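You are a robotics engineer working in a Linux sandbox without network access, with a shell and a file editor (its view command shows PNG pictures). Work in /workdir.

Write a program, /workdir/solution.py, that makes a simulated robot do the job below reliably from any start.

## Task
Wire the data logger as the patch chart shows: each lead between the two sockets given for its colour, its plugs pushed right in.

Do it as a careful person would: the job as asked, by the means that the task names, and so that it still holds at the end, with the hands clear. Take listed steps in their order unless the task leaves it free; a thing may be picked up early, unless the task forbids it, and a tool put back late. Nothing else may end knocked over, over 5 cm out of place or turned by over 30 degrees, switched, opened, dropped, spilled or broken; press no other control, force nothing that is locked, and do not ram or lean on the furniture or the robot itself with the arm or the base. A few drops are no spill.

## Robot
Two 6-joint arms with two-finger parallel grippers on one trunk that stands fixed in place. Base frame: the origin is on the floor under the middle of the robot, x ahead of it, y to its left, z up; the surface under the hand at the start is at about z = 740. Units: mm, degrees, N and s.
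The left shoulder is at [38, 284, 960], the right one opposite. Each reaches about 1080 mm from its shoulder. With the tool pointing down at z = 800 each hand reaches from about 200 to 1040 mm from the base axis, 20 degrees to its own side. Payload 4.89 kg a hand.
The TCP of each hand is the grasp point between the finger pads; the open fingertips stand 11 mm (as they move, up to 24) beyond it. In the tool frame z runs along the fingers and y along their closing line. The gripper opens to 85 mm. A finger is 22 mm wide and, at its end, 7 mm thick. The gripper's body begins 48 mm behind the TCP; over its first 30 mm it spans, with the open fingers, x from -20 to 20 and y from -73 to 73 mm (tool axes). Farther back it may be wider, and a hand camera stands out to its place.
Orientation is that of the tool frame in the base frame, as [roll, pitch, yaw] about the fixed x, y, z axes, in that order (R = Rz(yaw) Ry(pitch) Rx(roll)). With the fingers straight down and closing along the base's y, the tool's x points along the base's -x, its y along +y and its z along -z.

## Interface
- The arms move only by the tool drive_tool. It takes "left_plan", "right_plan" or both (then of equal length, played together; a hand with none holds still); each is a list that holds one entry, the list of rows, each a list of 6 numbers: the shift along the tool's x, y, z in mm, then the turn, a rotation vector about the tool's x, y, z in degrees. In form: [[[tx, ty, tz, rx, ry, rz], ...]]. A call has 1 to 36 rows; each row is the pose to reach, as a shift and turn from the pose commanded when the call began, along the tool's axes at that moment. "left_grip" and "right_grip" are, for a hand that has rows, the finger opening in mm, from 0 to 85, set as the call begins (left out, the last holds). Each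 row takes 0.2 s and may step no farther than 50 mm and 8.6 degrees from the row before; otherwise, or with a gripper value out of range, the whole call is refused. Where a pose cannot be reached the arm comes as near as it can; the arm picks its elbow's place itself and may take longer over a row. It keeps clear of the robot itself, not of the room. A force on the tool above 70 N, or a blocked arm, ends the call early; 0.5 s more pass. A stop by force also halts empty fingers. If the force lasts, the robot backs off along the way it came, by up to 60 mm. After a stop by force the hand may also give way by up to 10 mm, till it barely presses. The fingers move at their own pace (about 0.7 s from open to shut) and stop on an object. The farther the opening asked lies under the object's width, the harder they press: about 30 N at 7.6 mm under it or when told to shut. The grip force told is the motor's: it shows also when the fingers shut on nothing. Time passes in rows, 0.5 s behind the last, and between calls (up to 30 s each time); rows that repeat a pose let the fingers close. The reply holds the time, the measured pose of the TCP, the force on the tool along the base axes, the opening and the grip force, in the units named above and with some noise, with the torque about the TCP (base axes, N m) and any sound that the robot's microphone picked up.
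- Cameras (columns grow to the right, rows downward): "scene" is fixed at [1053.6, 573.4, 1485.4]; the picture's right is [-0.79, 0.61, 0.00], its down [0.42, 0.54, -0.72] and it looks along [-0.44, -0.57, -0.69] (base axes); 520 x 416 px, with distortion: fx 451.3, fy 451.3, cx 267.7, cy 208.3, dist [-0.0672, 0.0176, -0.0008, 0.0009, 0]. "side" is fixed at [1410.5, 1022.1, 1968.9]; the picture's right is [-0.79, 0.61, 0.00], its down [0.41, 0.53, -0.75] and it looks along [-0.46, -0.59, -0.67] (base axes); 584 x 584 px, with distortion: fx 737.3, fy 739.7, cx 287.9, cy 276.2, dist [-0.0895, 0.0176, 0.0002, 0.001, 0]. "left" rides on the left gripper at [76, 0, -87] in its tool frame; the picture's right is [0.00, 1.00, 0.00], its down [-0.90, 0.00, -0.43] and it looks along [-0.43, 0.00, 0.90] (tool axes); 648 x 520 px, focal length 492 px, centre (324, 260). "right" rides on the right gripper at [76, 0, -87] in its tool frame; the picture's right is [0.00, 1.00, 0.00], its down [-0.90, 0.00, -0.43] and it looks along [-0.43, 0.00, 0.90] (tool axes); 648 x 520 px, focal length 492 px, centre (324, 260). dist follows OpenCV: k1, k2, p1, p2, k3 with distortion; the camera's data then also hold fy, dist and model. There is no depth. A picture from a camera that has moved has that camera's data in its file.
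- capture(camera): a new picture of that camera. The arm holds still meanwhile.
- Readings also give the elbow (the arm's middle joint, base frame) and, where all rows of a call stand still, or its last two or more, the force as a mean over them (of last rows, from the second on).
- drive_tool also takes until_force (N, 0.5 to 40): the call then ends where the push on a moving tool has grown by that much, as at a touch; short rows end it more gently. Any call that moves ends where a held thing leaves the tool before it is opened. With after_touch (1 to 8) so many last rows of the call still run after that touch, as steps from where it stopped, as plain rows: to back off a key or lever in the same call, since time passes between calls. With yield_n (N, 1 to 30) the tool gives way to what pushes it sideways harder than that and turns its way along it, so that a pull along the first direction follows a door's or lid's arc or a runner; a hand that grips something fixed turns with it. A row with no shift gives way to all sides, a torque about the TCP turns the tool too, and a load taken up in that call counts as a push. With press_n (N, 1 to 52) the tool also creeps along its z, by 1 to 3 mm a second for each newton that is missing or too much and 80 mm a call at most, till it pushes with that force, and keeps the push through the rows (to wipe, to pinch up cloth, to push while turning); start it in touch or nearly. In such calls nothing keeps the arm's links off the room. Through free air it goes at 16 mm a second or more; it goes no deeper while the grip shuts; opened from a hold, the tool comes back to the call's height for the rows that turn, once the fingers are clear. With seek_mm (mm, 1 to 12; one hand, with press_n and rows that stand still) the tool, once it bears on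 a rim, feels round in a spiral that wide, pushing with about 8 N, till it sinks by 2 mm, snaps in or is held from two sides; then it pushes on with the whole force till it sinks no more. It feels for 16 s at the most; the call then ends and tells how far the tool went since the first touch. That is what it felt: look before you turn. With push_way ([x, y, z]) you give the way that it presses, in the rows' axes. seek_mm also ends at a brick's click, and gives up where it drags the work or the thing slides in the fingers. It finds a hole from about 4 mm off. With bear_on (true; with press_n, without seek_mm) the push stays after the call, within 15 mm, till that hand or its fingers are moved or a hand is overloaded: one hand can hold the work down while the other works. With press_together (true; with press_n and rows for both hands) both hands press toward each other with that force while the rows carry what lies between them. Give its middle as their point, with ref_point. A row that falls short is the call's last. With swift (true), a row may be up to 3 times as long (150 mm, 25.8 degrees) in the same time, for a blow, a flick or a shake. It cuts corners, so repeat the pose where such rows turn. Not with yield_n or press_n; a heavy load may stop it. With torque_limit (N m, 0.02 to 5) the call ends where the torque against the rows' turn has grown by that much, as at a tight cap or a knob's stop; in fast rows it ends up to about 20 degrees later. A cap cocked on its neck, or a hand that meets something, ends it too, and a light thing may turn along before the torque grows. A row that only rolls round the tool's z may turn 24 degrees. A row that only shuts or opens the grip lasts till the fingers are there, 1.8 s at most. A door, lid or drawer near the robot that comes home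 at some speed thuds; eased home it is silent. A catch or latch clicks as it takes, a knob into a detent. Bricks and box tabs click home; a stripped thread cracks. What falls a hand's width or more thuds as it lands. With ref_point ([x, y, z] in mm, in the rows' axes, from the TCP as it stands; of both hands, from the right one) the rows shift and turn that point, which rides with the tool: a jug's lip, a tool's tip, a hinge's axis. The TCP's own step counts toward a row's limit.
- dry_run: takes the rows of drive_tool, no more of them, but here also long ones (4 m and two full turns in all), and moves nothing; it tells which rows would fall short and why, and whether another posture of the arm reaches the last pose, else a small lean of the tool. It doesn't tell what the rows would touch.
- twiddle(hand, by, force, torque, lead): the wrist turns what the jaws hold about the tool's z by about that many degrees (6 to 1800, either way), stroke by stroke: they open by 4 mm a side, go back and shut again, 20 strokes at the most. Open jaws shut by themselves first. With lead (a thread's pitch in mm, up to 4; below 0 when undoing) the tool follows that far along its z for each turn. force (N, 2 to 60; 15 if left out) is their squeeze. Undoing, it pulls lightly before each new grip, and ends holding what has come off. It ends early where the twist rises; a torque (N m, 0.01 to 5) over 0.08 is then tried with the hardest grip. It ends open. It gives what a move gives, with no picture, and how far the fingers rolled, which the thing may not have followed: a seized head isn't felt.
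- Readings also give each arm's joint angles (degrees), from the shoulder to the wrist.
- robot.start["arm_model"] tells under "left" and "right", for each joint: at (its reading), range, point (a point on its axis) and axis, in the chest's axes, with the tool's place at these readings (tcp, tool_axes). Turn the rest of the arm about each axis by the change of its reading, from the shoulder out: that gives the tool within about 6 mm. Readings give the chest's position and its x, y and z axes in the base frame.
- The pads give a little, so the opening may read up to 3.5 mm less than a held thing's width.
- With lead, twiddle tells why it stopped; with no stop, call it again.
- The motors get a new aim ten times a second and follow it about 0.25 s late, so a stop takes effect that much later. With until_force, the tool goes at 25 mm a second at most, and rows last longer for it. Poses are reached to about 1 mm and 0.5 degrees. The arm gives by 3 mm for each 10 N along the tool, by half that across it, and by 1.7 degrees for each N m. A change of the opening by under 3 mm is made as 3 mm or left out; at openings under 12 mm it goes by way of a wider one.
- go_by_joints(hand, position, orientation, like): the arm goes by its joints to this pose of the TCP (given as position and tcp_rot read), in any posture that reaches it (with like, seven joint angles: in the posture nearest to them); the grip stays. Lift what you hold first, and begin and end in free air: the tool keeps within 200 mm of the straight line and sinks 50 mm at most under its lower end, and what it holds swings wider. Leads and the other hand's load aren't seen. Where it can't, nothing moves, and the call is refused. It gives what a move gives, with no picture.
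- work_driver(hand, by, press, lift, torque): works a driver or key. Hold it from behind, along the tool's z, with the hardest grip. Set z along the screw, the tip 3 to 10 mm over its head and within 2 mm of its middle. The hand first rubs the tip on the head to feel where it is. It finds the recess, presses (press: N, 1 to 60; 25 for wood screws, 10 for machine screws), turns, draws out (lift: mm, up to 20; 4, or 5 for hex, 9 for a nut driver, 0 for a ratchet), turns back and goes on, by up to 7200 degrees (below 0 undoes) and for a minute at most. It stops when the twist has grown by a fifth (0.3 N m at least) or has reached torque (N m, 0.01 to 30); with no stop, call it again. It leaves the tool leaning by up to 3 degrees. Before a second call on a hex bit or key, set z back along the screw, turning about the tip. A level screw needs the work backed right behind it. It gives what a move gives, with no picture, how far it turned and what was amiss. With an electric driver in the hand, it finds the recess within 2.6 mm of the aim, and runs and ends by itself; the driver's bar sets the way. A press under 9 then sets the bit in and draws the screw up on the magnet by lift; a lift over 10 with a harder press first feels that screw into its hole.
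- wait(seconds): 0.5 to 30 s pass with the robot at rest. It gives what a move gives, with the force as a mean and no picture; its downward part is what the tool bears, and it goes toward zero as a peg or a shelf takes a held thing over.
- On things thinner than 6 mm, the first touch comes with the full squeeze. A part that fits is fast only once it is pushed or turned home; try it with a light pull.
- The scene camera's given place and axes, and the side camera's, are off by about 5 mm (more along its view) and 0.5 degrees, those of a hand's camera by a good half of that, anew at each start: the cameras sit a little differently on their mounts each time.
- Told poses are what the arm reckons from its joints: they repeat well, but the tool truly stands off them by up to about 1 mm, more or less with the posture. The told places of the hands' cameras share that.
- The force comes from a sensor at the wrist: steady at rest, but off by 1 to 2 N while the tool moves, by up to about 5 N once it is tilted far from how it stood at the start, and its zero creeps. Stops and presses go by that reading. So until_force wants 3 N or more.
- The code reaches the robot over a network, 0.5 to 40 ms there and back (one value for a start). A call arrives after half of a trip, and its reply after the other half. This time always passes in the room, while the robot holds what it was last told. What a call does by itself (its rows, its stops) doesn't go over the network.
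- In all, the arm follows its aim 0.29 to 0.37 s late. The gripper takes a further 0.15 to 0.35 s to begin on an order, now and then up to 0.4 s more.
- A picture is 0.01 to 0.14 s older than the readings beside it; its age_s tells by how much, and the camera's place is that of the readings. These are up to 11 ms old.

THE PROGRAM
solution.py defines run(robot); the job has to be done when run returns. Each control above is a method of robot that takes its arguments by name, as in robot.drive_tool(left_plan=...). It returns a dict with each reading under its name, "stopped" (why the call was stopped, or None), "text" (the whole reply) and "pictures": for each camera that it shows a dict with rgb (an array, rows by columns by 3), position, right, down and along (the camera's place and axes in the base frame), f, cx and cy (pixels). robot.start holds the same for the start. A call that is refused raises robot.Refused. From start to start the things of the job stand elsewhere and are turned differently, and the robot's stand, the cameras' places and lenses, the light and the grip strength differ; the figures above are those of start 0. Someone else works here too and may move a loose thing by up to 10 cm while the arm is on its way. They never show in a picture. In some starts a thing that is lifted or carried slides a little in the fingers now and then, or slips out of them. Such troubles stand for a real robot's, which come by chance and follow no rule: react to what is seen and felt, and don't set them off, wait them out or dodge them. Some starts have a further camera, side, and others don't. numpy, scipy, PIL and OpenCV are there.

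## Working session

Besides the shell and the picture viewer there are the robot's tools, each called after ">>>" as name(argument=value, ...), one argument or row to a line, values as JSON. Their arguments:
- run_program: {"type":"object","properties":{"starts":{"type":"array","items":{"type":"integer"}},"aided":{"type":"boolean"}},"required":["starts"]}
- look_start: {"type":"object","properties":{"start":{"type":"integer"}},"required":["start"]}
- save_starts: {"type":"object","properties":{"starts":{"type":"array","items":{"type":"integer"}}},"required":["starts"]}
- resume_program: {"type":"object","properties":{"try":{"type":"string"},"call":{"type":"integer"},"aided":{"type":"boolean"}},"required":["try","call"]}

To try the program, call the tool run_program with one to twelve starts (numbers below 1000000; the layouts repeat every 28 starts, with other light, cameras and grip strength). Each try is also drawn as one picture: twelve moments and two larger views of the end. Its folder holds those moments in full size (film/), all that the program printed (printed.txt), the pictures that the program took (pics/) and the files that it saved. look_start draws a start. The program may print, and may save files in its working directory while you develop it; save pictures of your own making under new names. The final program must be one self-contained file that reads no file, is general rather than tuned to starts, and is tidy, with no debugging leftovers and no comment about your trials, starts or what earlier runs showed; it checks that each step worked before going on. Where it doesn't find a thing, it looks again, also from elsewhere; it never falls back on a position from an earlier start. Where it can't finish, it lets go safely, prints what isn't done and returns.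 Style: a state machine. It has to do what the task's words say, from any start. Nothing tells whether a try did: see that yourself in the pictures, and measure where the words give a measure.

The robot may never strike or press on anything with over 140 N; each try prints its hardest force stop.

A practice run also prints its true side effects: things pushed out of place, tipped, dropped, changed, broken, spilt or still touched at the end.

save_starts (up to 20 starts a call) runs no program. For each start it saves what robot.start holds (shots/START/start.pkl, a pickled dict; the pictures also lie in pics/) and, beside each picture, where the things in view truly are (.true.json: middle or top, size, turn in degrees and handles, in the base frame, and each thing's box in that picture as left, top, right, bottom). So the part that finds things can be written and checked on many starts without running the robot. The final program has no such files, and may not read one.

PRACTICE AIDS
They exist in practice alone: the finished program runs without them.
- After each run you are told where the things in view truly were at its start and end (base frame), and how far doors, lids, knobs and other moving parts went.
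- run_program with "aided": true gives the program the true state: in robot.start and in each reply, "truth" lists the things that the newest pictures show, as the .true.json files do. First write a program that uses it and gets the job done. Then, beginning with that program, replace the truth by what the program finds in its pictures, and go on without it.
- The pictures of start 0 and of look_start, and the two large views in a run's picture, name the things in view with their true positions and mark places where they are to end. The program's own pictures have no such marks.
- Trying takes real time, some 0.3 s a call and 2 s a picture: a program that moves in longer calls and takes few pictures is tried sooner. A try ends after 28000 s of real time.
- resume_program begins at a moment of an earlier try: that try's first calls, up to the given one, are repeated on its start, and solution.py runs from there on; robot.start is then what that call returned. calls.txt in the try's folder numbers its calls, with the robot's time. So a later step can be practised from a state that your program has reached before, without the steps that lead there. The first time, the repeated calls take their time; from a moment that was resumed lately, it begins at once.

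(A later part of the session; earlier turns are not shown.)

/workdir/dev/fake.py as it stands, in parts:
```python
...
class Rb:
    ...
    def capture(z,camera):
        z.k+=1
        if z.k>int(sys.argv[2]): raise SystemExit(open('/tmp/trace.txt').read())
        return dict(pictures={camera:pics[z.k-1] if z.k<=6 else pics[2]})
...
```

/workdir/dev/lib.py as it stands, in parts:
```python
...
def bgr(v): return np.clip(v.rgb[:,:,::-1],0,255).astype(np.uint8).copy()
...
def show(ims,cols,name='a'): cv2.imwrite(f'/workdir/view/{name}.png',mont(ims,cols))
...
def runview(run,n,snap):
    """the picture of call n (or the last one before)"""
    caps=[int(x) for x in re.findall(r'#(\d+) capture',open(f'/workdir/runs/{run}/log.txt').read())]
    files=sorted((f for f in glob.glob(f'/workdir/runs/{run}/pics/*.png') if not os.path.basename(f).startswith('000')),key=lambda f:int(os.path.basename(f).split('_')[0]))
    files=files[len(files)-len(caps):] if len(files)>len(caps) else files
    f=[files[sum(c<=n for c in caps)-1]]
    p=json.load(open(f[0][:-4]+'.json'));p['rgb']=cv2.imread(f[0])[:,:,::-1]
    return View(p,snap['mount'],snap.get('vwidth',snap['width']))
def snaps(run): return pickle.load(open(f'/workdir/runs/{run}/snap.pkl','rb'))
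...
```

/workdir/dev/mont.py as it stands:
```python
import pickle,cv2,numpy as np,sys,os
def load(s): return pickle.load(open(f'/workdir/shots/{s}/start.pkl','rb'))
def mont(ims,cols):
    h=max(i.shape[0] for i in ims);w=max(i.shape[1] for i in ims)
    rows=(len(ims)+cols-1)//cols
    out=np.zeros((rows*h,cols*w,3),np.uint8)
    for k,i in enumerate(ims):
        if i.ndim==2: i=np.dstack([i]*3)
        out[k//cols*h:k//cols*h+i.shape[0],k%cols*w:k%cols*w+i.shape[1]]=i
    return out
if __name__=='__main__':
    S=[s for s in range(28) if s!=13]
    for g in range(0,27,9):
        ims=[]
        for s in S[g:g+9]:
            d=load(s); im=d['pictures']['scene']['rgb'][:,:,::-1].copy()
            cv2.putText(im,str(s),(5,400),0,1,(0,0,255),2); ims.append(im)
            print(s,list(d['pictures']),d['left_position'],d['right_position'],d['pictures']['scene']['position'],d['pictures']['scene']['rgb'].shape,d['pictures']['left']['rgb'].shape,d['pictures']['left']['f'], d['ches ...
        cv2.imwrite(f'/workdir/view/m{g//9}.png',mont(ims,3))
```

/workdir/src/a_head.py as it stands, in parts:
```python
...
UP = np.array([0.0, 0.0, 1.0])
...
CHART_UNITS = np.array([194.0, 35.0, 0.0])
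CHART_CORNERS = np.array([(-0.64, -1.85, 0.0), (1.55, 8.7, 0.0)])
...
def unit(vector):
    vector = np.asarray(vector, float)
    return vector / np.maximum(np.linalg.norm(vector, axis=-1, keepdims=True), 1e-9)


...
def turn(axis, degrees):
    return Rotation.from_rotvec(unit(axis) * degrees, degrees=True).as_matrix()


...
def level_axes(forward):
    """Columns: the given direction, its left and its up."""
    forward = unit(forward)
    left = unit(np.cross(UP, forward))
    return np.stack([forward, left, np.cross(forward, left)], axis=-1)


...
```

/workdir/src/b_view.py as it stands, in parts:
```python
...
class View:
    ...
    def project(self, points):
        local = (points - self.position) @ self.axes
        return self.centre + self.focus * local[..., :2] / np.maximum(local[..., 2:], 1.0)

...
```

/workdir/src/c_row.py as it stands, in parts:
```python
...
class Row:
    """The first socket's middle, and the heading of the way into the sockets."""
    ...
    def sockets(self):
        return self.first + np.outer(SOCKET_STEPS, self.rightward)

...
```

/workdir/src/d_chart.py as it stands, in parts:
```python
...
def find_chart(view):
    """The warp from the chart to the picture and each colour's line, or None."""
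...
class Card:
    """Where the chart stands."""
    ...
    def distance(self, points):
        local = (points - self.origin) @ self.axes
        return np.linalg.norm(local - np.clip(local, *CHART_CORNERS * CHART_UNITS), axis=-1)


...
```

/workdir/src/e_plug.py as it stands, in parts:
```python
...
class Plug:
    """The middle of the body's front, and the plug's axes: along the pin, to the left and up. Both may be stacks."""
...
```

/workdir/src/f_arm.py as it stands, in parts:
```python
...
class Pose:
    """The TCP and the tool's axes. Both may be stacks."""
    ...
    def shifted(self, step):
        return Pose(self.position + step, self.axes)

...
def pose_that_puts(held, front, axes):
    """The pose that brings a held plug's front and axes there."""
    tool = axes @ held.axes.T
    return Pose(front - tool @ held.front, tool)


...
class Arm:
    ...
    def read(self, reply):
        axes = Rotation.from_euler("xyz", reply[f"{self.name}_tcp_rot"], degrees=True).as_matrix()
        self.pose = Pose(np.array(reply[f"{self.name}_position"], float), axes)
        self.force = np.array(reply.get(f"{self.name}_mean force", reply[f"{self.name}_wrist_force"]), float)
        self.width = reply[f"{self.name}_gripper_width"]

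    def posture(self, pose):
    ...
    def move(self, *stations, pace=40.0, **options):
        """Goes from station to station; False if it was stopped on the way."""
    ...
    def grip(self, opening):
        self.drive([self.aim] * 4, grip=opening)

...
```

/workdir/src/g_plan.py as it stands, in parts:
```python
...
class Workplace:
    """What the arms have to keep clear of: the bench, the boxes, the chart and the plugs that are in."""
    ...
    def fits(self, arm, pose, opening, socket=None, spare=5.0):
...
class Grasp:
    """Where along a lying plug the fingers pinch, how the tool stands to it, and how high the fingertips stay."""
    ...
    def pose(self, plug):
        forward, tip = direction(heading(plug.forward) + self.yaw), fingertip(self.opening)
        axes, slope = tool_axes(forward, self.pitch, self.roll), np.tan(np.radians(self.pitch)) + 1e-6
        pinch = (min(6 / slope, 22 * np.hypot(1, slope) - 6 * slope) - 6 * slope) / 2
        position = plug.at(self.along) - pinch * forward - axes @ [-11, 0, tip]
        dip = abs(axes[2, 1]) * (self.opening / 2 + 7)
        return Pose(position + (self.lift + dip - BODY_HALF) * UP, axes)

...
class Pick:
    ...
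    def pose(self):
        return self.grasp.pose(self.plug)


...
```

```bash
cd /workdir && cat src/b_view.py; cat > dev/t_card.py <<'E'
from lib import *
run=sys.argv[1]; S=snaps(run)
sn=[s for s in S if s['state']=='read_wiring'][0]
row=Row(*sn['row'])
caps=[int(x) for x in re.findall(r'#(\d+) capture',open(f'/workdir/runs/{run}/log.txt').read())]
v=runview(run,caps[1],sn); ch=find_chart(v); card=Card(v,ch[0])
print(row,card.origin,card.axes)
lo,hi=CHART_CORNERS*CHART_UNITS
cs=np.array([(lo[0],lo[1],0),(hi[0],lo[1],0),(hi[0],hi[1],0),(lo[0],hi[1],0)])@card.axes.T+card.origin
print(cs)
im=bgr(v); cv2.polylines(im,[np.round(v.project(cs)).astype(np.int32)],True,(255,0,255),1)
class R: start={"chest position":[0,0,960],"left_tcp_rot":[0,0,0],"right_tcp_rot":[0,0,0],"left_position":[0,0,0],"right_position":[0,0,0],"left_wrist_force":[0,0,0],"right_wrist_force":[0,0,0],"left_gripper_width":0,"right_gripper_width":0}
arm=Arm(R,'right')
for s in S:
    if s['arm']=='right' and s['state'] in('carry','enter','push','aim'):
        p=Pose(*s['pose']); J=arm.posture(p).joints
        links=np.linspace(J[:-1],J[1:],30); d=card.distance(links)
        print(s['state'],p.position,J.ravel(),d.min(axis=0),links[d[:,1].argmin(),1],arm.posture(p).spare)
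show([cv2.resize(im,None,fx=1.5,fy=1.5)],1)
E
cd dev && python t_card.py 010_start4 && python t_card.py 010_start7 && python t_card.py 010_start4 >/dev/null
```

```text
# ---------------------------------------------------------------- pictures

class View:
    """A hand camera's picture. `mount` corrects the told place: a shift and a turn in the camera's own axes."""

    def __init__(self, picture, mount=np.zeros(6), opening=85.0):
        self.rgb, self.opening = np.asarray(picture["rgb"], np.float32), opening
        self.focus, self.centre = picture["f"], np.array([picture["cx"], picture["cy"]]) - 0.5
        self.told_position = np.asarray(picture["position"], float)
        self.told_axes = Rotation.from_matrix(
            np.column_stack([picture["right"], picture["down"], picture["along"]])).as_matrix()
        self.remount(mount)

    def remount(self, mount):
        self.position = self.told_position + self.told_axes @ mount[:3]
        self.axes = self.told_axes @ Rotation.from_rotvec(mount[3:], degrees=True).as_matrix()

    def project(self, points):
        local = (points - self.position) @ self.axes
        return self.centre + self.focus * local[..., :2] / np.maximum(local[..., 2:], 1.0)

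    def shows(self, points, margin=2):
        pixels = self.project(points)
        return np.all((pixels >= margin) & (pixels < np.array(self.rgb.shape[1::-1]) - 1 - margin), axis=-1)

    def hides(self, points):
        """Whether the hand's own fingers stand before points."""
        tool = self.told_axes @ CAMERA_AXES.T
        eye, rays = CAMERA_PLACE + (self.position - self.told_position) @ tool, (points - self.position) @ tool
        hidden = np.zeros(points.shape[:-1], bool)
        for x in np.linspace(-12, 12, 7):
            _, y, z = np.moveaxis(eye + rays * (x - eye[0]) / np.minimum(rays[..., :1], -1e-6), -1, 0)
            back, aside = fingertip(self.opening) - z, np.abs(y) - self.opening / 2
            hidden |= (back > 0) & (aside > -1) & (aside < 13 + np.maximum(0.6 * back, 2.5 * (back - 35)))
        return hidden

    def rays(self, pixels):
        flat = (np.asarray(pixels, float) - self.centre) / self.focus
        return np.concatenate([flat, np.ones_like(flat[..., :1])], axis=-1) @ self.axes.T

    def on_level(self, pixels, z):
        rays = self.rays(pixels)
        return self.position + rays * (z - self.position[2]) / np.minimum(rays[..., 2:], -1e-3)

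    def sample(self, image, points):
        """The image's values at points in space."""
        return sample(image, self.project(points))

    @cached_property
    def tones(self):
        """The colours on a scale where an edge is as strong in the shade as in the light."""
        return np.log(cv2.GaussianBlur(self.rgb, (0, 0), 0.8) + 30.0)

    @cached_property
    def edges(self):
        """For each pixel, how clearly an edge passes, as a vector at twice the angle of its normal."""
        dx, dy = (cv2.Sobel(self.tones, cv2.CV_32F, *order, scale=1 / 8) for order in ((1, 0), (0, 1)))
        xx, yy, xy = (dx * dx).sum(axis=2), (dy * dy).sum(axis=2), (dx * dy).sum(axis=2)
        return cv2.GaussianBlur(np.dstack([xx - yy, 2 * xy]) / (xx + yy + 0.04 ** 2)[..., None], (0, 0), 1.0)

    @cached_property
    def balanced(self):
        """The colours without the cast, which shows on the grey things that fill most of a picture."""
        pixels = self.rgb[::4, ::4].reshape(-1, 3)
        pale = pixels[(pixels.min(axis=1) > np.maximum(40, 0.75 * pixels.max(axis=1))) & (pixels.max(axis=1) < 250)]
        cast = np.median(pale / pale.mean(axis=1, keepdims=True), axis=0) if len(pale) > 500 else np.ones(3)
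        smooth = cv2.GaussianBlur(self.rgb, (0, 0), 0.6)
        return (smooth / (1 + (cast - 1) * np.clip((255 - smooth.min(axis=2, keepdims=True)) / 15, 0, 1))).astype("f4")

    @cached_property
    def light(self):
        return self.tones.max(axis=2)

    @cached_property
    def vivid(self):
        """From 0 where a pixel is grey to 1 where it has a strong colour."""
        top = self.balanced.max(axis=2)
        spread = (top - self.balanced.min(axis=2)) / np.interp(top, (0, 235, 255), (25, 260, 170)).astype("f4")
        return np.clip((spread - 0.12) / 0.18, 0, 1)

    @cached_property
    def nearest_hue(self):
        hue = cv2.cvtColor(self.balanced, cv2.COLOR_RGB2HSV)[..., :1]
        return np.abs(wrap(hue - np.array(list(HUES.values()), np.float32))).argmin(axis=2)

    def painted(self, colour):
        """From 0 to 1, how surely a pixel has this colour; none is surely grey."""
        return self.vivid * (self.nearest_hue == COLOURS.index(colour))

    @cached_property
    def glare(self):
        """1 where the picture is too bright to show anything."""
        return cv2.GaussianBlur((self.rgb.min(axis=2) > 235).astype(np.float32), (0, 0), 1.0) ** 3


def sample(image, pixels):
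    flat = pixels.reshape(-1, 2).astype(np.float32)
    count = len(flat)
    flat = np.resize(flat, (-(-count // 1024), 1024, 2))
    values = cv2.remap(image, flat, None, cv2.INTER_LINEAR, borderMode=cv2.BORDER_REPLICATE)
    return values.reshape(-1, *image.shape[2:])[:count].reshape(*pixels.shape[:-1], *image.shape[2:])


def grid(origin, across, down, columns, rows):
    """Points of a plane, as an array of rows by columns."""
    return origin + np.multiply.outer(rows, down)[:, None] + np.multiply.outer(columns, across)[None]


def peak_shift(before, peak, after):
    """Where a parabola through three values has its top, from the middle one."""
    return np.clip(0.5 * (before - after) / np.minimum(before - 2 * peak + after, -1e-9), -1, 1)
Row(first=array([1027.87, -188.4 ,  772.7 ]), yaw=np.float64(-90.05012660399846)) [ 725.6  -382.98 1042.67] [[-1.   -0.01  0.07]
 [-0.07  0.28 -0.96]
 [-0.01 -0.96 -0.28]]
[[ 849.97 -392.13 1106.37]
 [ 426.21 -422.29 1101.27]
 [ 423.19 -319.83  746.53]
 [ 846.95 -289.68  751.63]]
carry [1014.1  -97.2  809.7] [  60.   -420.    960.    461.09 -284.6   997.69  823.67 -162.2   911.81  781.03  -35.91  911.81  856.6   -10.4   971.63] [ 85.96 100.7  168.22 292.28] [ 461.09 -284.6   997.69] 9.754008748834963
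aim [1014.1  -97.2  809.7] [  60.   -420.    960.    461.09 -284.6   997.69  823.67 -162.2   911.81  781.03  -35.91  911.81  856.6   -10.4   971.63] [ 85.96 100.7  168.22 292.28] [ 461.09 -284.6   997.69] 9.754008748834963
enter [1012.6 -159.9  786.2] [  60.   -420.    960.    463.94 -315.95 1041.44  805.48 -227.98  869.9   772.23  -98.89  869.9   842.11  -80.89  938.7 ] [ 70.78  82.59  94.88 220.94] [ 463.94 -315.95 1041.44] 42.12662934357195
Row(first=array([1028.  , -187.26,  772.38]), yaw=np.float64(-89.99360469402909)) [ 871.5  -384.16 1039.43] [[-0.99 -0.04  0.12]
 [-0.13  0.29 -0.95]
 [ 0.   -0.96 -0.29]]
[[ 997.11 -387.37 1101.23]
 [ 575.6  -440.62 1101.63]
 [ 561.74 -333.57  748.51]
 [ 983.25 -280.32  748.11]]
carry [1012.6  -94.6  809. ] [  60.   -420.    960.    460.63 -284.12 1000.72  822.56 -161.36  912.66  779.75  -35.12  912.66  855.5    -9.43  972.18] [162.86 143.55 180.19 305.09] [ 535.51 -258.72  982.5 ] 10.577098452098767
aim [1012.6  -94.6  809. ] [  60.   -420.    960.    460.63 -284.12 1000.72  822.56 -161.36  912.66  779.75  -35.12  912.66  855.5    -9.43  972.18] [162.86 143.55 180.19 305.09] [ 535.51 -258.72  982.5 ] 10.577098452098767
enter [1013.2 -150.6  787.3] [  60.   -420.    960.    463.34 -314.48 1042.53  812.67 -223.09  889.45  778.94  -94.13  889.45  853.6   -74.59  952.57] [150.13 115.88 116.02 242.41] [ 559.71 -289.27 1000.3 ] 36.00160457388961
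push [1012.8 -163.2  787.3] [  60.   -420.    960.    462.96 -322.68 1053.67  808.84 -239.15  888.71  777.55 -109.57  888.71  851.6   -91.69  953.03] [147.62 101.03 101.03 227.71] [ 808.84 -239.15  888.71] 43.53740139741308
carry [973.7 -95.9 813.4] [  60.   -420.    960.    449.44 -291.93 1072.08  808.02 -174.01  965.6   766.37  -47.38  965.6   852.07  -19.2  1008.05] [181.95 157.59 185.4  310.53] [ 535.99 -263.47 1046.38] 29.755642488272088
aim [973.7 -95.9 813.4] [  60.   -420.    960.    449.44 -291.93 1072.08  808.02 -174.01  965.6   766.37  -47.38  965.6   852.07  -19.2  1008.05] [181.95 157.59 185.4  310.53] [ 535.99 -263.47 1046.38] 29.755642488272088
enter [ 974.8 -152.9  789.1] [  60.   -420.    960.    448.33 -330.03 1107.42  794.32 -249.88  941.04  764.23 -120.02  941.04  849.27 -100.31  989.2 ] [165.77 107.88 107.88 234.69] [ 794.32 -249.88  941.04] 63.19245534349466
push [ 974.5 -164.8  789.1] [  60.   -420.    960.    447.11 -338.13 1115.14  790.7  -265.46  940.54  763.11 -135.04  940.54  847.93 -117.1   989.77] [163.49  93.38  93.38 220.42] [ 790.7  -265.46  940.54] 70.08570473054453
```

View /workdir/view/a.png

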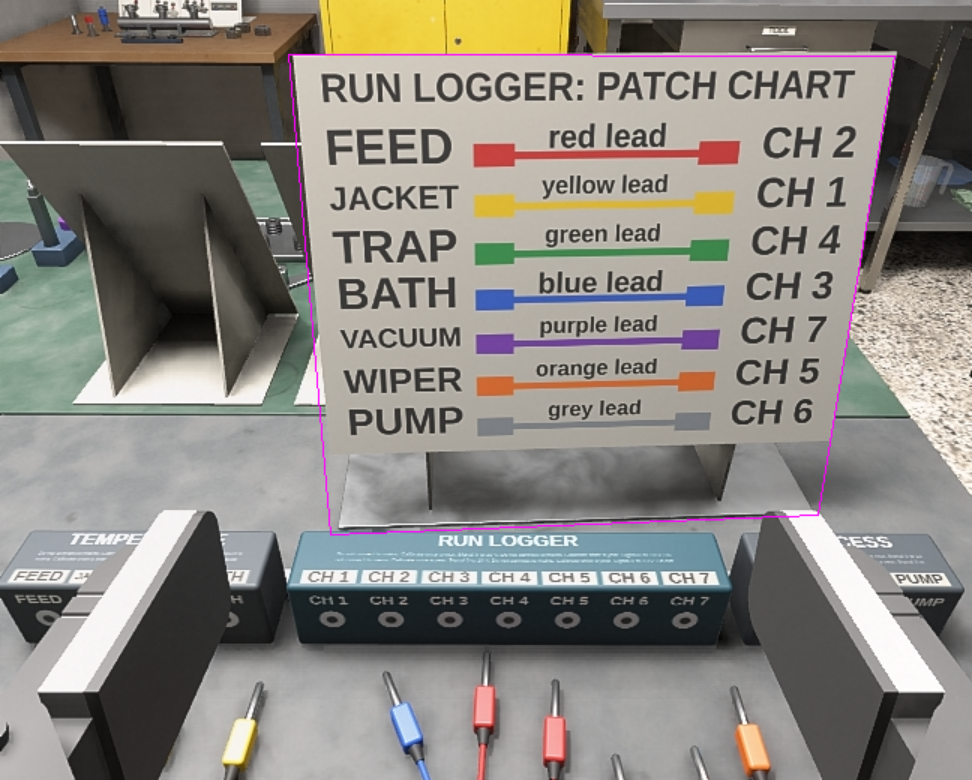

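View /workdir/runs/010_start4/film/11_293s.png

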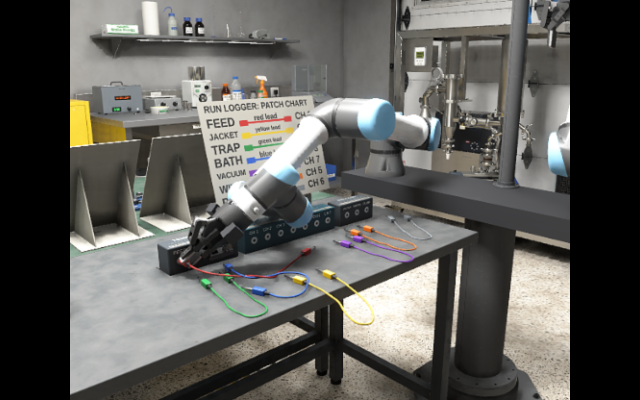

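```bash
cd /workdir && cp solution.py dev/solution_010.py && cat > solution.py <<'E'
import pickle, numpy as np
def run(robot):
    s = robot.start
    print(s["text"])
    pickle.dump({k: v for k, v in s.items()}, open("start.pkl", "wb"))
    for cam in ("scene", "side", "left"):
        try: robot.capture(camera=cam)
        except Exception as e: print(e)
E
```

```text
(no output)
```

>>> resume_program(
  try="010_start4",
  call=153,
  aided=true,
)

```text
start 4: the program ran to its end; ended at 293 s after 3 calls; force stops 0; side effects: lg red lead a is still touched; picture: runs/011_start4/film.png
truly, at the start (base frame, mm): green lead middle [1011.0, 26.0, 743.0]; green plug middle [1023.0, -94.0, 747.0], turned 173.0 degrees; green plug middle [971.0, -88.0, 747.0], turned 173.0 degrees; yellow lead middle [906.0, -2.0, 743.0]; yellow plug middle [926.0, -121.0, 747.0], turned 177.0 degrees; yellow plug middle [874.0, -119.0, 747.0], turned 177.0 degrees; blue lead middle [720.0, -3.0, 746.0]; blue plug middle [813.0, -55.0, 747.0], turned -145.0 degrees; blue plug middle [773.0, -130.0, 747.0], turned -155.0 degrees; red lead middle [711.0, -16.0, 744.0]; red plug middle [717.0, -144.0, 747.0], turned 178.0 degrees; red plug middle [671.0, -122.0, 747.0], turned 175.0 degrees; purple lead middle [592.0, 46.0, 743.0]; purple plug middle [630.0, -69.0, 747.0], turned -174.0 degrees; purple plug middle [578.0, -74.0, 747.0], turned -174.0 degrees; orange lead middle [518.0, 1.0, 743.0]
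truly, at the end (base frame, mm): green lead middle [1011.0, 26.0, 743.0]; green plug middle [1023.0, -94.0, 747.0], turned 173.0 degrees; green plug middle [971.0, -88.0, 747.0], turned 173.0 degrees; yellow lead middle [836.0, 151.0, 730.0]; yellow plug middle [867.0, 26.0, 747.0], turned -172.0 degrees; yellow plug middle [797.0, 46.0, 747.0], turned 178.0 degrees; blue lead middle [910.0, 13.0, 752.0]; blue plug middle [965.0, 13.0, 747.0], turned -160.0 degrees; blue plug middle [941.0, -131.0, 749.0], turned 165.0 degrees; red lead middle [913.0, -61.0, 753.0]; red plug middle [1028.0, -180.0, 772.0], turned 180.0 degrees; red plug middle [733.0, -90.0, 747.0], turned 109.0 degrees; purple lead middle [592.0, 46.0, 743.0]; purple plug middle [630.0, -69.0, 747.0], turned -174.0 degrees; purple plug middle [578.0, -74.0, 747.0], turned -174.0 degrees; orange lead middle [518.0, 1.0, 743.0]
time: 292.7
left_position: [300.3, 330.8, 1250.3]
left_tcp_rot: [-179.8, -0.2, -180.0]
left_wrist_force: [0.3, 0.1, -0.1]
left_moment: [0.0, 0.03, 0.0]
left_gripper_width: 85.2
left_gripper_force: 0.0
left_joint angles: [-11.3, -33.0, 0.0, 96.3, 63.1, 89.9, -11.3]
left_elbow: [-165.1, 368.0, 1317.0]
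right_position: [1012.4, -160.3, 786.4]
right_tcp_rot: [-130.3, -11.8, -103.5]
right_wrist_force: [-5.0, 4.3, -1.0]
right_moment: [-0.48, -0.47, -0.21]
right_gripper_width: 14.0
right_gripper_force: 39.8
right_joint angles: [14.1, 78.3, 0.0, 38.4, 160.9, 118.1, -79.4]
right_elbow: [461.9, -312.1, 1046.1]
right joints allow a turn about the tool's z of: [250.0, -90.0]
chest position: [0.1, -0.1, 960.0]
chest axes: [[1.0, 0.0, 0.0], [0.0, 1.0, 0.0], [0.0, 0.0, 1.0]]
hardest press of base, trunk or arm so far: 32 N
```

```bash
cd /workdir && ls runs/011_start4 runs/011_start4/pics; python - <<'E'
import pickle,numpy as np
from scipy.spatial.transform import Rotation as R
np.set_printoptions(precision=1,suppress=True,linewidth=200)
s=pickle.load(open('runs/011_start4/start.pkl','rb'))
m=s.get('arm_model') or pickle.load(open('shots/4/start.pkl','rb'))['arm_model']
print(m['right'])
E
```

```text
runs/011_start4:
calls.txt
film
film.png
pics
printed.txt
solution.py
start.pkl

runs/011_start4/pics:
188_scene.json
188_scene.png
189_side.json
189_side.png
190_left.json
190_left.png
{'at': [2.17, -5.06, 0.0, 112.32, 107.3, 90.01, 2.17], 'range': [[-170.0, 170.0], [-95.0, 112.0], [0.0, 0.0], [2.0, 164.0], [-66.0, 273.0], [-170.0, 170.0], [-175.0, 175.0]], 'point': [[60.0, -420.0, 0.0], [54.8, -282.1, 0.0], [54.8, -282.1, 0.0], [22.3, -414.4, 423.3], [396.4, -400.2, 307.0], [391.6, -273.3, 307.0], [491.5, -269.5, 207.0]], 'axis': [[0.0, 0.0, 1.0], [-0.0379, 0.9993, 0.0], [0.0, 0.0, 0.0], [-0.0379, 0.9993, 0.0], [0.0379, -0.9993, 0.0], [-0.9993, -0.0379, -0.0005], [0.0005, -0.0001, -1.0]], 'slides': [False, False, False, False, False, False, False], 'tcp': [491.6, -269.5, 65.0], 'tool_axes': [[-1.0, -0.0002, -0.0005], [-0.0002, 1.0, -0.0001], [0.0005, -0.0001, -1.0]]}
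```

```bash
cd /workdir && cat > dev/t_fk.py <<'E'
from lib import *
s=pickle.load(open('/workdir/runs/011_start4/start.pkl','rb'))
m=pickle.load(open('/workdir/shots/4/start.pkl','rb'))['arm_model']['right']
q=np.array(s['right_joint angles'])
P=np.array(m['point']+[m['tcp']],float);A=np.array(m['axis'],float)
for i in range(7):
    if not A[i].any(): continue
    Rr=turn(A[i],q[i]-m['at'][i]); P[i+1:]=(P[i+1:]-P[i])@Rr.T+P[i]; A[i+1:]=A[i+1:]@Rr.T
P+=[0,0,960];print(P);print(A)
ims=[]
for n in ('188_scene','189_side','190_left'):
    c=json.load(open(f'/workdir/runs/011_start4/pics/{n}.json'));im=cv2.imread(f'/workdir/runs/011_start4/pics/{n}.png')
    k=2;im=cv2.resize(im,None,fx=k,fy=k,interpolation=cv2.INTER_CUBIC)
    ax=np.column_stack([c['right'],c['down'],c['along']])
    def pr(p):
        l=(p-c['position'])@ax;return np.round((np.array([c['cx'],c['cy']])+c['f']*l[:,:2]/l[:,2:])*k).astype(np.int32)
    if n!='190_left':
        cv2.polylines(im,[pr(P)],False,(0,255,0),1)
        cs=np.array([[849.97,-392.13,1106.37],[426.21,-422.29,1101.27],[423.19,-319.83,746.53],[846.95,-289.68,751.63]])
        cv2.polylines(im,[pr(cs)],True,(255,0,255),1)
    cv2.imwrite(f'/workdir/view/{n}.png',im)
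E
cd dev && python t_fk.py
```

```text
[[  60.   -420.    960.  ]
 [  26.41 -286.15  960.  ]
 [  26.41 -286.15  960.  ]
 [ 461.9  -311.79 1046.19]
 [ 801.57 -226.45  870.06]
 [ 770.64 -103.28  870.07]
 [ 911.28 -116.51  876.42]
 [1012.25 -160.07  786.58]]
[[ 0.    0.    1.  ]
 [-0.24  0.97  0.  ]
 [ 0.    0.    0.  ]
 [-0.24  0.97  0.  ]
 [ 0.24 -0.97 -0.  ]
 [-0.7  -0.17 -0.7 ]
 [ 0.71 -0.31 -0.63]]
```

View /workdir/view/189_side.png

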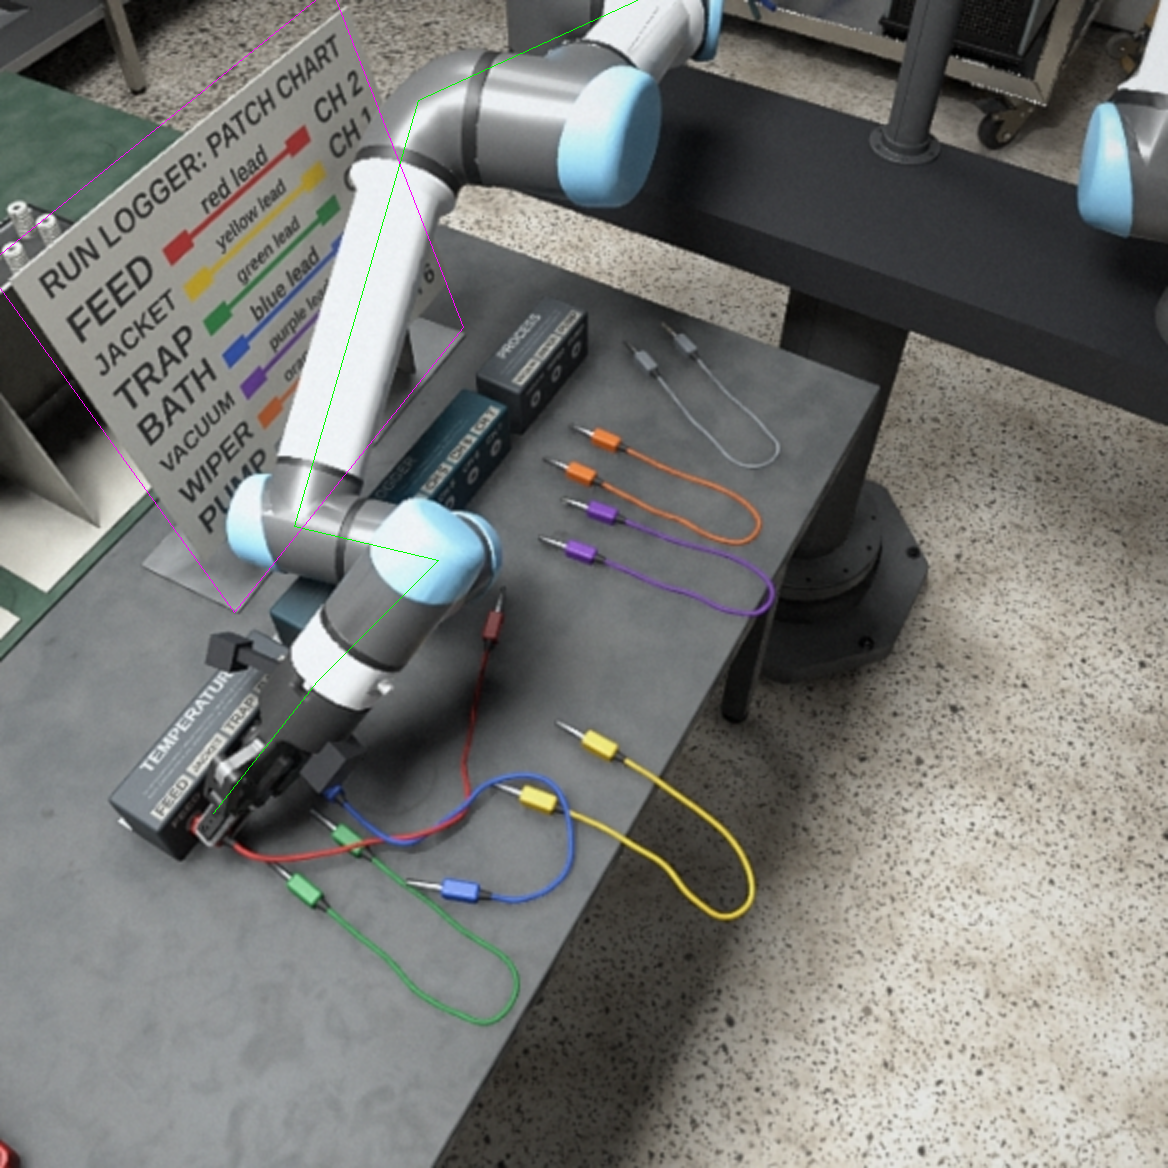

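View /workdir/view/188_scene.png

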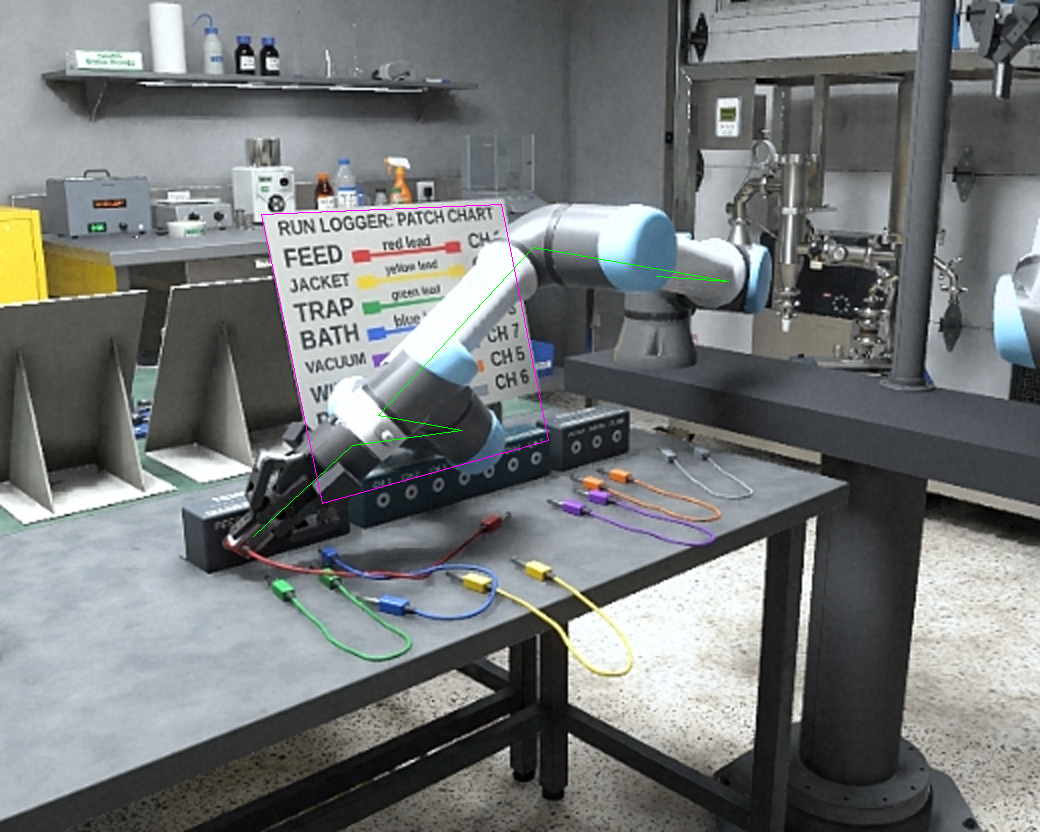

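```bash
cd /workdir && cat > dev/t_right.py <<'E'
from lib import *
class R: start={"chest position":[0,0,960],"left_tcp_rot":[0,0,0],"right_tcp_rot":[0,0,0],"left_position":[0,0,0],"right_position":[0,0,0],"left_wrist_force":[0,0,0],"right_wrist_force":[0,0,0],"left_gripper_width":0,"right_gripper_width":0}
run='010_start4'; S=snaps(run)
sn=[s for s in S if s['state']=='read_wiring'][0]
row=Row(*sn['row'])
caps=[int(x) for x in re.findall(r'#(\d+) capture',open(f'/workdir/runs/{run}/log.txt').read())]
v=runview(run,caps[1],sn); ch=find_chart(v); card=Card(v,ch[0])
place=Workplace(row)
arm=Arm(R,sys.argv[1])
for socket in (0,1):
  print('socket',socket)
  for pitch in (15,20,25,30,40):
    held=Grasp(-21,pitch).held(Plug(np.zeros(3),np.eye(3)))
    for roll in (0,10,20,25,30,35,40,45,50,55):
        axes=level_axes(row.inward)@turn([1,0,0],roll);o=[]
        for out,h in ((0,0),(33,0),(65,22)):
            p=pose_that_puts(held,row.sockets[socket]-out*row.inward+h*UP,axes);po=arm.posture(p)
            links=np.linspace(po.joints[:-1],po.joints[1:],30); d=card.distance(links).min(axis=0)
            o.append((po.spare,po.joints[2,2],d[0],d[1],place.fits(arm,p,21 if out==0 else 14,socket,spare=-1000)))
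        if o[0][0]>-5: print(pitch,roll,'spare',[round(float(x[0])) for x in o],'wrist z',round(o[0][1]),'card',round(o[0][2]),round(o[0][3]),[bool(x[4]) for x in o])
E
cd dev && python t_right.py right; python t_right.py left
```

```text
socket 0
15 25 spare [1, -11, -23] wrist z 966 card 43 52 [True, True, True]
15 30 spare [16, 4, -8] wrist z 948 card 57 66 [True, True, True]
15 35 spare [29, 17, 5] wrist z 929 card 62 72 [True, True, True]
15 40 spare [40, 28, 16] wrist z 908 card 65 76 [True, True, True]
15 45 spare [48, 35, 24] wrist z 886 card 67 78 [True, True, True]
15 50 spare [53, 40, 30] wrist z 863 card 67 77 [True, True, True]
15 55 spare [55, 43, 33] wrist z 840 card 66 73 [True, True, True]
20 30 spare [7, -5, -18] wrist z 945 card 57 68 [True, True, True]
20 35 spare [20, 7, -5] wrist z 926 card 65 76 [True, True, True]
20 40 spare [30, 17, 5] wrist z 905 card 68 80 [True, True, True]
20 45 spare [37, 25, 14] wrist z 884 card 70 82 [True, True, True]
20 50 spare [42, 30, 19] wrist z 861 card 71 83 [True, True, True]
20 55 spare [44, 31, 21] wrist z 838 card 70 82 [True, True, True]
25 30 spare [-3, -16, -29] wrist z 942 card 51 60 [True, True, True]
25 35 spare [9, -4, -16] wrist z 923 card 65 76 [True, True, True]
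25 40 spare [19, 6, -6] wrist z 902 card 70 82 [True, True, True]
25 45 spare [26, 13, 2] wrist z 881 card 72 85 [True, True, True]
25 50 spare [30, 17, 7] wrist z 858 card 73 86 [True, True, True]
25 55 spare [32, 19, 9] wrist z 835 card 72 85 [True, True, True]
30 35 spare [-2, -15, -28] wrist z 918 card 57 67 [True, True, True]
30 40 spare [7, -6, -19] wrist z 898 card 68 80 [True, True, True]
30 45 spare [13, 0, -11] wrist z 877 card 72 85 [True, True, True]
30 50 spare [17, 4, -7] wrist z 855 card 73 86 [True, True, True]
30 55 spare [18, 5, -5] wrist z 832 card 72 85 [True, True, True]
socket 1
15 20 spare [24, 12, -2] wrist z 983 card 65 75 [True, True, True]
15 25 spare [41, 29, 15] wrist z 967 card 73 82 [True, True, True]
15 30 spare [56, 44, 30] wrist z 948 card 77 87 [True, True, True]
15 35 spare [69, 56, 44] wrist z 929 card 80 90 [True, True, True]
15 40 spare [79, 67, 54] wrist z 908 card 82 89 [True, True, True]
15 45 spare [87, 74, 63] wrist z 886 card 82 84 [True, True, True]
15 50 spare [92, 79, 68] wrist z 864 card 82 80 [True, True, True]
15 55 spare [94, 81, 71] wrist z 840 card 80 75 [True, True, True]
20 20 spare [16, 3, -11] wrist z 980 card 68 79 [True, True, True]
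20 25 spare [32, 19, 5] wrist z 964 card 76 87 [True, True, True]
20 30 spare [47, 34, 20] wrist z 946 card 81 92 [True, True, True]
20 35 spare [59, 46, 33] wrist z 927 card 84 95 [True, True, True]
20 40 spare [69, 56, 44] wrist z 906 card 86 98 [True, True, True]
20 45 spare [76, 63, 52] wrist z 884 card 87 99 [True, True, True]
20 50 spare [81, 68, 57] wrist z 862 card 86 97 [True, True, True]
20 55 spare [83, 70, 59] wrist z 838 card 85 92 [True, True, True]
25 20 spare [6, -7, -21] wrist z 976 card 68 79 [True, True, True]
25 25 spare [22, 9, -5] wrist z 960 card 78 90 [True, True, True]
25 30 spare [36, 23, 9] wrist z 942 card 83 96 [True, True, True]
25 35 spare [48, 35, 22] wrist z 923 card 87 100 [True, True, True]
25 40 spare [58, 45, 32] wrist z 903 card 89 102 [True, True, True]
25 45 spare [65, 51, 39] wrist z 881 card 90 104 [True, True, True]
25 50 spare [69, 56, 44] wrist z 859 card 90 104 [True, True, True]
25 55 spare [70, 57, 46] wrist z 836 card 89 103 [True, True, True]
30 20 spare [-4, -17, -32] wrist z 971 card 62 73 [True, True, True]
30 25 spare [12, -2, -17] wrist z 955 card 78 91 [True, True, True]
30 30 spare [25, 11, -3] wrist z 938 card 85 99 [True, True, True]
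30 35 spare [37, 23, 9] wrist z 919 card 89 103 [True, True, True]
30 40 spare [46, 32, 19] wrist z 899 card 92 106 [True, True, True]
30 45 spare [52, 38, 26] wrist z 878 card 93 107 [True, True, True]
30 50 spare [56, 42, 31] wrist z 855 card 93 108 [True, True, True]
30 55 spare [57, 43, 32] wrist z 833 card 92 107 [True, True, True]
40 30 spare [0, -14, -29] wrist z 927 card 76 89 [True, True, True]
40 35 spare [11, -4, -18] wrist z 909 card 87 102 [True, True, True]
40 40 spare [19, 5, -9] wrist z 890 card 91 107 [True, True, True]
40 45 spare [24, 11, -2] wrist z 870 card 93 109 [True, True, True]
40 50 spare [27, 14, 2] wrist z 848 card 94 110 [True, True, True]
40 55 spare [27, 14, 3] wrist z 826 card 92 108 [True, True, True]
socket 0
socket 1
25 55 spare [-5, 13, 33] wrist z 825 card 581 382 [True, True, True]
30 50 spare [-5, 12, 31] wrist z 838 card 593 405 [True, True, True]
30 55 spare [-4, 13, 33] wrist z 819 card 589 399 [False, False, True]
```

```bash
cd /workdir && cat src/*.py > solution.py && cat >> solution.py <<'E'

def run(robot):
    np.set_printoptions(precision=1, suppress=True, linewidth=200)
    class Spy:
        start = robot.start
        text = ""
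        def drive_tool(s, **k):
            o = robot.drive_tool(**k); s.text = " | ".join(l for l in o["text"].splitlines() if "leant" in l); return o
    spy = Spy(); arm = Arm(spy, "right")
    card = Card.__new__(Card); card.origin = np.array([725.6, -382.98, 1042.67])
    cs = np.array([[849.97,-392.13,1106.37],[426.21,-422.29,1101.27],[423.19,-319.83,746.53],[846.95,-289.68,751.63]])
    a, b = unit(cs[1] - cs[0]), unit(cs[3] - cs[0]); card.axes = np.column_stack([a, b, np.cross(a, b)])
    def rep(tag):
        J = arm.posture(arm.pose).joints; d = card.distance(np.linspace(J[:-1], J[1:], 30)).min(axis=0)
        print(tag, "wrist", J[2], "elbow", J[1], "card", d, spy.text)
        return bool(spy.text)
    arm.grip(21)
    arm.move(arm.pose.shifted([0, 40, 40]), pace=8); rep("out")
    hand = arm.posture(arm.pose).joints[4]; link = unit(hand - arm.posture(arm.pose).joints[3])
    for sgn in (1, -1):
        R = turn(link, 30 * sgn); p = Pose(hand + R @ (arm.pose.position - hand), R @ arm.pose.axes)
        if p.position[1] > arm.pose.position[1]: break
    arm.move(p, pace=10); rep("swung")
    base = arm.pose
    for dy in np.arange(20, 80, 3):
        arm.move(base.shifted([0, -dy, 0]), pace=8)
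        if rep(f"in {dy}"): break
    arm.move(base.shifted([0, -15, 0]), pace=8)
    for dz in np.arange(20, 64, 3):
        arm.move(base.shifted([0, -15, -dz]), pace=8)
        if rep(f"down {dz}"): break
    arm.move(base, pace=8)
E
```

```text
(no output)
```

>>> resume_program(
  try="010_start4",
  call=153,
  aided=true,
)

```text
start 4: the program ran to its end; ended at 336 s after 34 calls; force stops 0; side effects: none; picture: runs/012_start4/film.png
truly, at the start (base frame, mm): green lead middle [1011.0, 26.0, 743.0]; green plug middle [1023.0, -94.0, 747.0], turned 173.0 degrees; green plug middle [971.0, -88.0, 747.0], turned 173.0 degrees; yellow lead middle [906.0, -2.0, 743.0]; yellow plug middle [926.0, -121.0, 747.0], turned 177.0 degrees; yellow plug middle [874.0, -119.0, 747.0], turned 177.0 degrees; blue lead middle [720.0, -3.0, 746.0]; blue plug middle [813.0, -55.0, 747.0], turned -145.0 degrees; blue plug middle [773.0, -130.0, 747.0], turned -155.0 degrees; red lead middle [711.0, -16.0, 744.0]; red plug middle [717.0, -144.0, 747.0], turned 178.0 degrees; red plug middle [671.0, -122.0, 747.0], turned 175.0 degrees; purple lead middle [592.0, 46.0, 743.0]; purple plug middle [630.0, -69.0, 747.0], turned -174.0 degrees; purple plug middle [578.0, -74.0, 747.0], turned -174.0 degrees; orange lead middle [518.0, 1.0, 743.0]
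truly, at the end (base frame, mm): green lead middle [1011.0, 26.0, 743.0]; green plug middle [1023.0, -94.0, 747.0], turned 173.0 degrees; green plug middle [971.0, -88.0, 747.0], turned 173.0 degrees; yellow lead middle [836.0, 151.0, 730.0]; yellow plug middle [867.0, 26.0, 747.0], turned -172.0 degrees; yellow plug middle [797.0, 46.0, 747.0], turned 178.0 degrees; blue lead middle [910.0, 13.0, 752.0]; blue plug middle [965.0, 13.0, 747.0], turned -160.0 degrees; blue plug middle [943.0, -130.0, 748.0], turned 166.0 degrees; red lead middle [913.0, -61.0, 753.0]; red plug middle [1028.0, -179.0, 772.0], turned -180.0 degrees; red plug middle [733.0, -90.0, 747.0], turned 109.0 degrees; purple lead middle [592.0, 46.0, 743.0]; purple plug middle [630.0, -69.0, 747.0], turned -174.0 degrees; purple plug middle [578.0, -74.0, 747.0], turned -174.0 degrees; orange lead middle [518.0, 1.0, 743.0]
] card [ 80.   92.1 111.5 237.4] 
in 32 wrist [ 802.9 -227.   911.3] elbow [ 456.8 -317.  1072.4] card [ 78.8  90.7 107.4 233.5] 
in 35 wrist [ 803.  -229.4  910.9] elbow [ 457.  -318.2 1072.9] card [ 77.9  89.6 105.  231.1] 
in 38 wrist [ 801.8 -233.1  910.6] elbow [ 456.7 -320.1 1075.4] card [ 77.1  88.6 101.6 227.7] 
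in 41 wrist [ 802.3 -234.8  911.5] elbow [ 456.8 -321.  1075.9] card [ 76.4  87.8 100.1 226.4] 
in 44 wrist [ 800.4 -238.   911.3] elbow [ 456.2 -322.6 1079.3] card [ 76.1  87.2  97.2 223.5] 
in 47 wrist [ 800.7 -241.3  911.2] elbow [ 456.5 -324.4 1079.8] card [ 74.7  85.7  93.9 220.3] 
in 50 wrist [ 800.3 -243.6  911.3] elbow [ 456.4 -325.6 1081.1] card [ 74.1  84.9  91.8 218.2] 
in 53 wrist [ 799.6 -246.6  911.1] elbow [ 456.2 -327.2 1082.8] card [ 73.3  83.9  88.9 215.4] 
in 56 wrist [ 799.2 -249.1  911.1] elbow [ 456.2 -328.5 1083.9] card [ 72.6  82.9  86.5 213.1] 
in 59 wrist [ 798.7 -252.1  910.9] elbow [ 456.1 -330.  1085.2] card [ 71.7  81.8  83.7 210.3] 
in 62 wrist [ 797.4 -255.9  910.4] elbow [ 455.8 -332.  1087.5] card [ 70.8  80.   80.  206.7] 
in 65 wrist [ 797.7 -257.7  911.5] elbow [ 455.8 -333.  1088.3] card [ 70.2  78.5  78.5 205.3] 
in 68 wrist [ 796.3 -261.4  911.8] elbow [ 455.3 -334.9 1091.1] card [ 69.5  75.1  75.1 202. ] 
in 71 wrist [ 796.7 -263.2  910.5] elbow [ 455.8 -335.8 1090.3] card [ 68.5  73.   73.  199.9] 
in 74 wrist [ 796.6 -267.   911.5] elbow [ 455.6 -337.9 1092. ] card [ 67.3  69.7  69.7 196.7] 
in 77 wrist [ 794.7 -269.7  911.3] elbow [ 455.  -339.2 1094.6] card [ 67.   67.2  67.2 194.2] 
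down 20 wrist [ 806.4 -209.8  891.2] elbow [ 460.3 -307.3 1047.8] card [ 80.   92.9 118.2 243.7] 
down 23 wrist [ 806.3 -210.   888. ] elbow [ 460.7 -307.3 1045.9] card [ 79.4  92.3 117.  242.5] 
down 26 wrist [ 805.9 -210.1  884.9] elbow [ 461.  -307.2 1044.5] card [ 79.1  92.  116.1 241.6] 
down 29 wrist [ 805.9 -210.4  882.1] elbow [ 461.4 -307.3 1042.6] card [ 78.5  91.4 115.  240.6] 
down 32 wrist [ 805.9 -210.5  879.9] elbow [ 461.7 -307.2 1041.1] card [ 78.1  91.  114.3 239.9] 
down 35 wrist [ 805.7 -210.4  877.1] elbow [ 462.  -307.1 1039.5] card [ 77.9  90.7 113.7 239.2] 
down 38 wrist [ 805.9 -209.6  874.2] elbow [ 462.4 -306.5 1036.7] card [ 77.5  90.4 113.7 239.2] 
down 41 wrist [ 805.8 -210.   871.7] elbow [ 462.7 -306.6 1035.3] card [ 77.1  89.9 112.6 238.1] 
down 44 wrist [ 806.4 -210.7  869.9] elbow [ 463.2 -307.  1033.3] card [ 76.2  89.  111.4 236.9] the right forearm leant on something, up to 19 N
```

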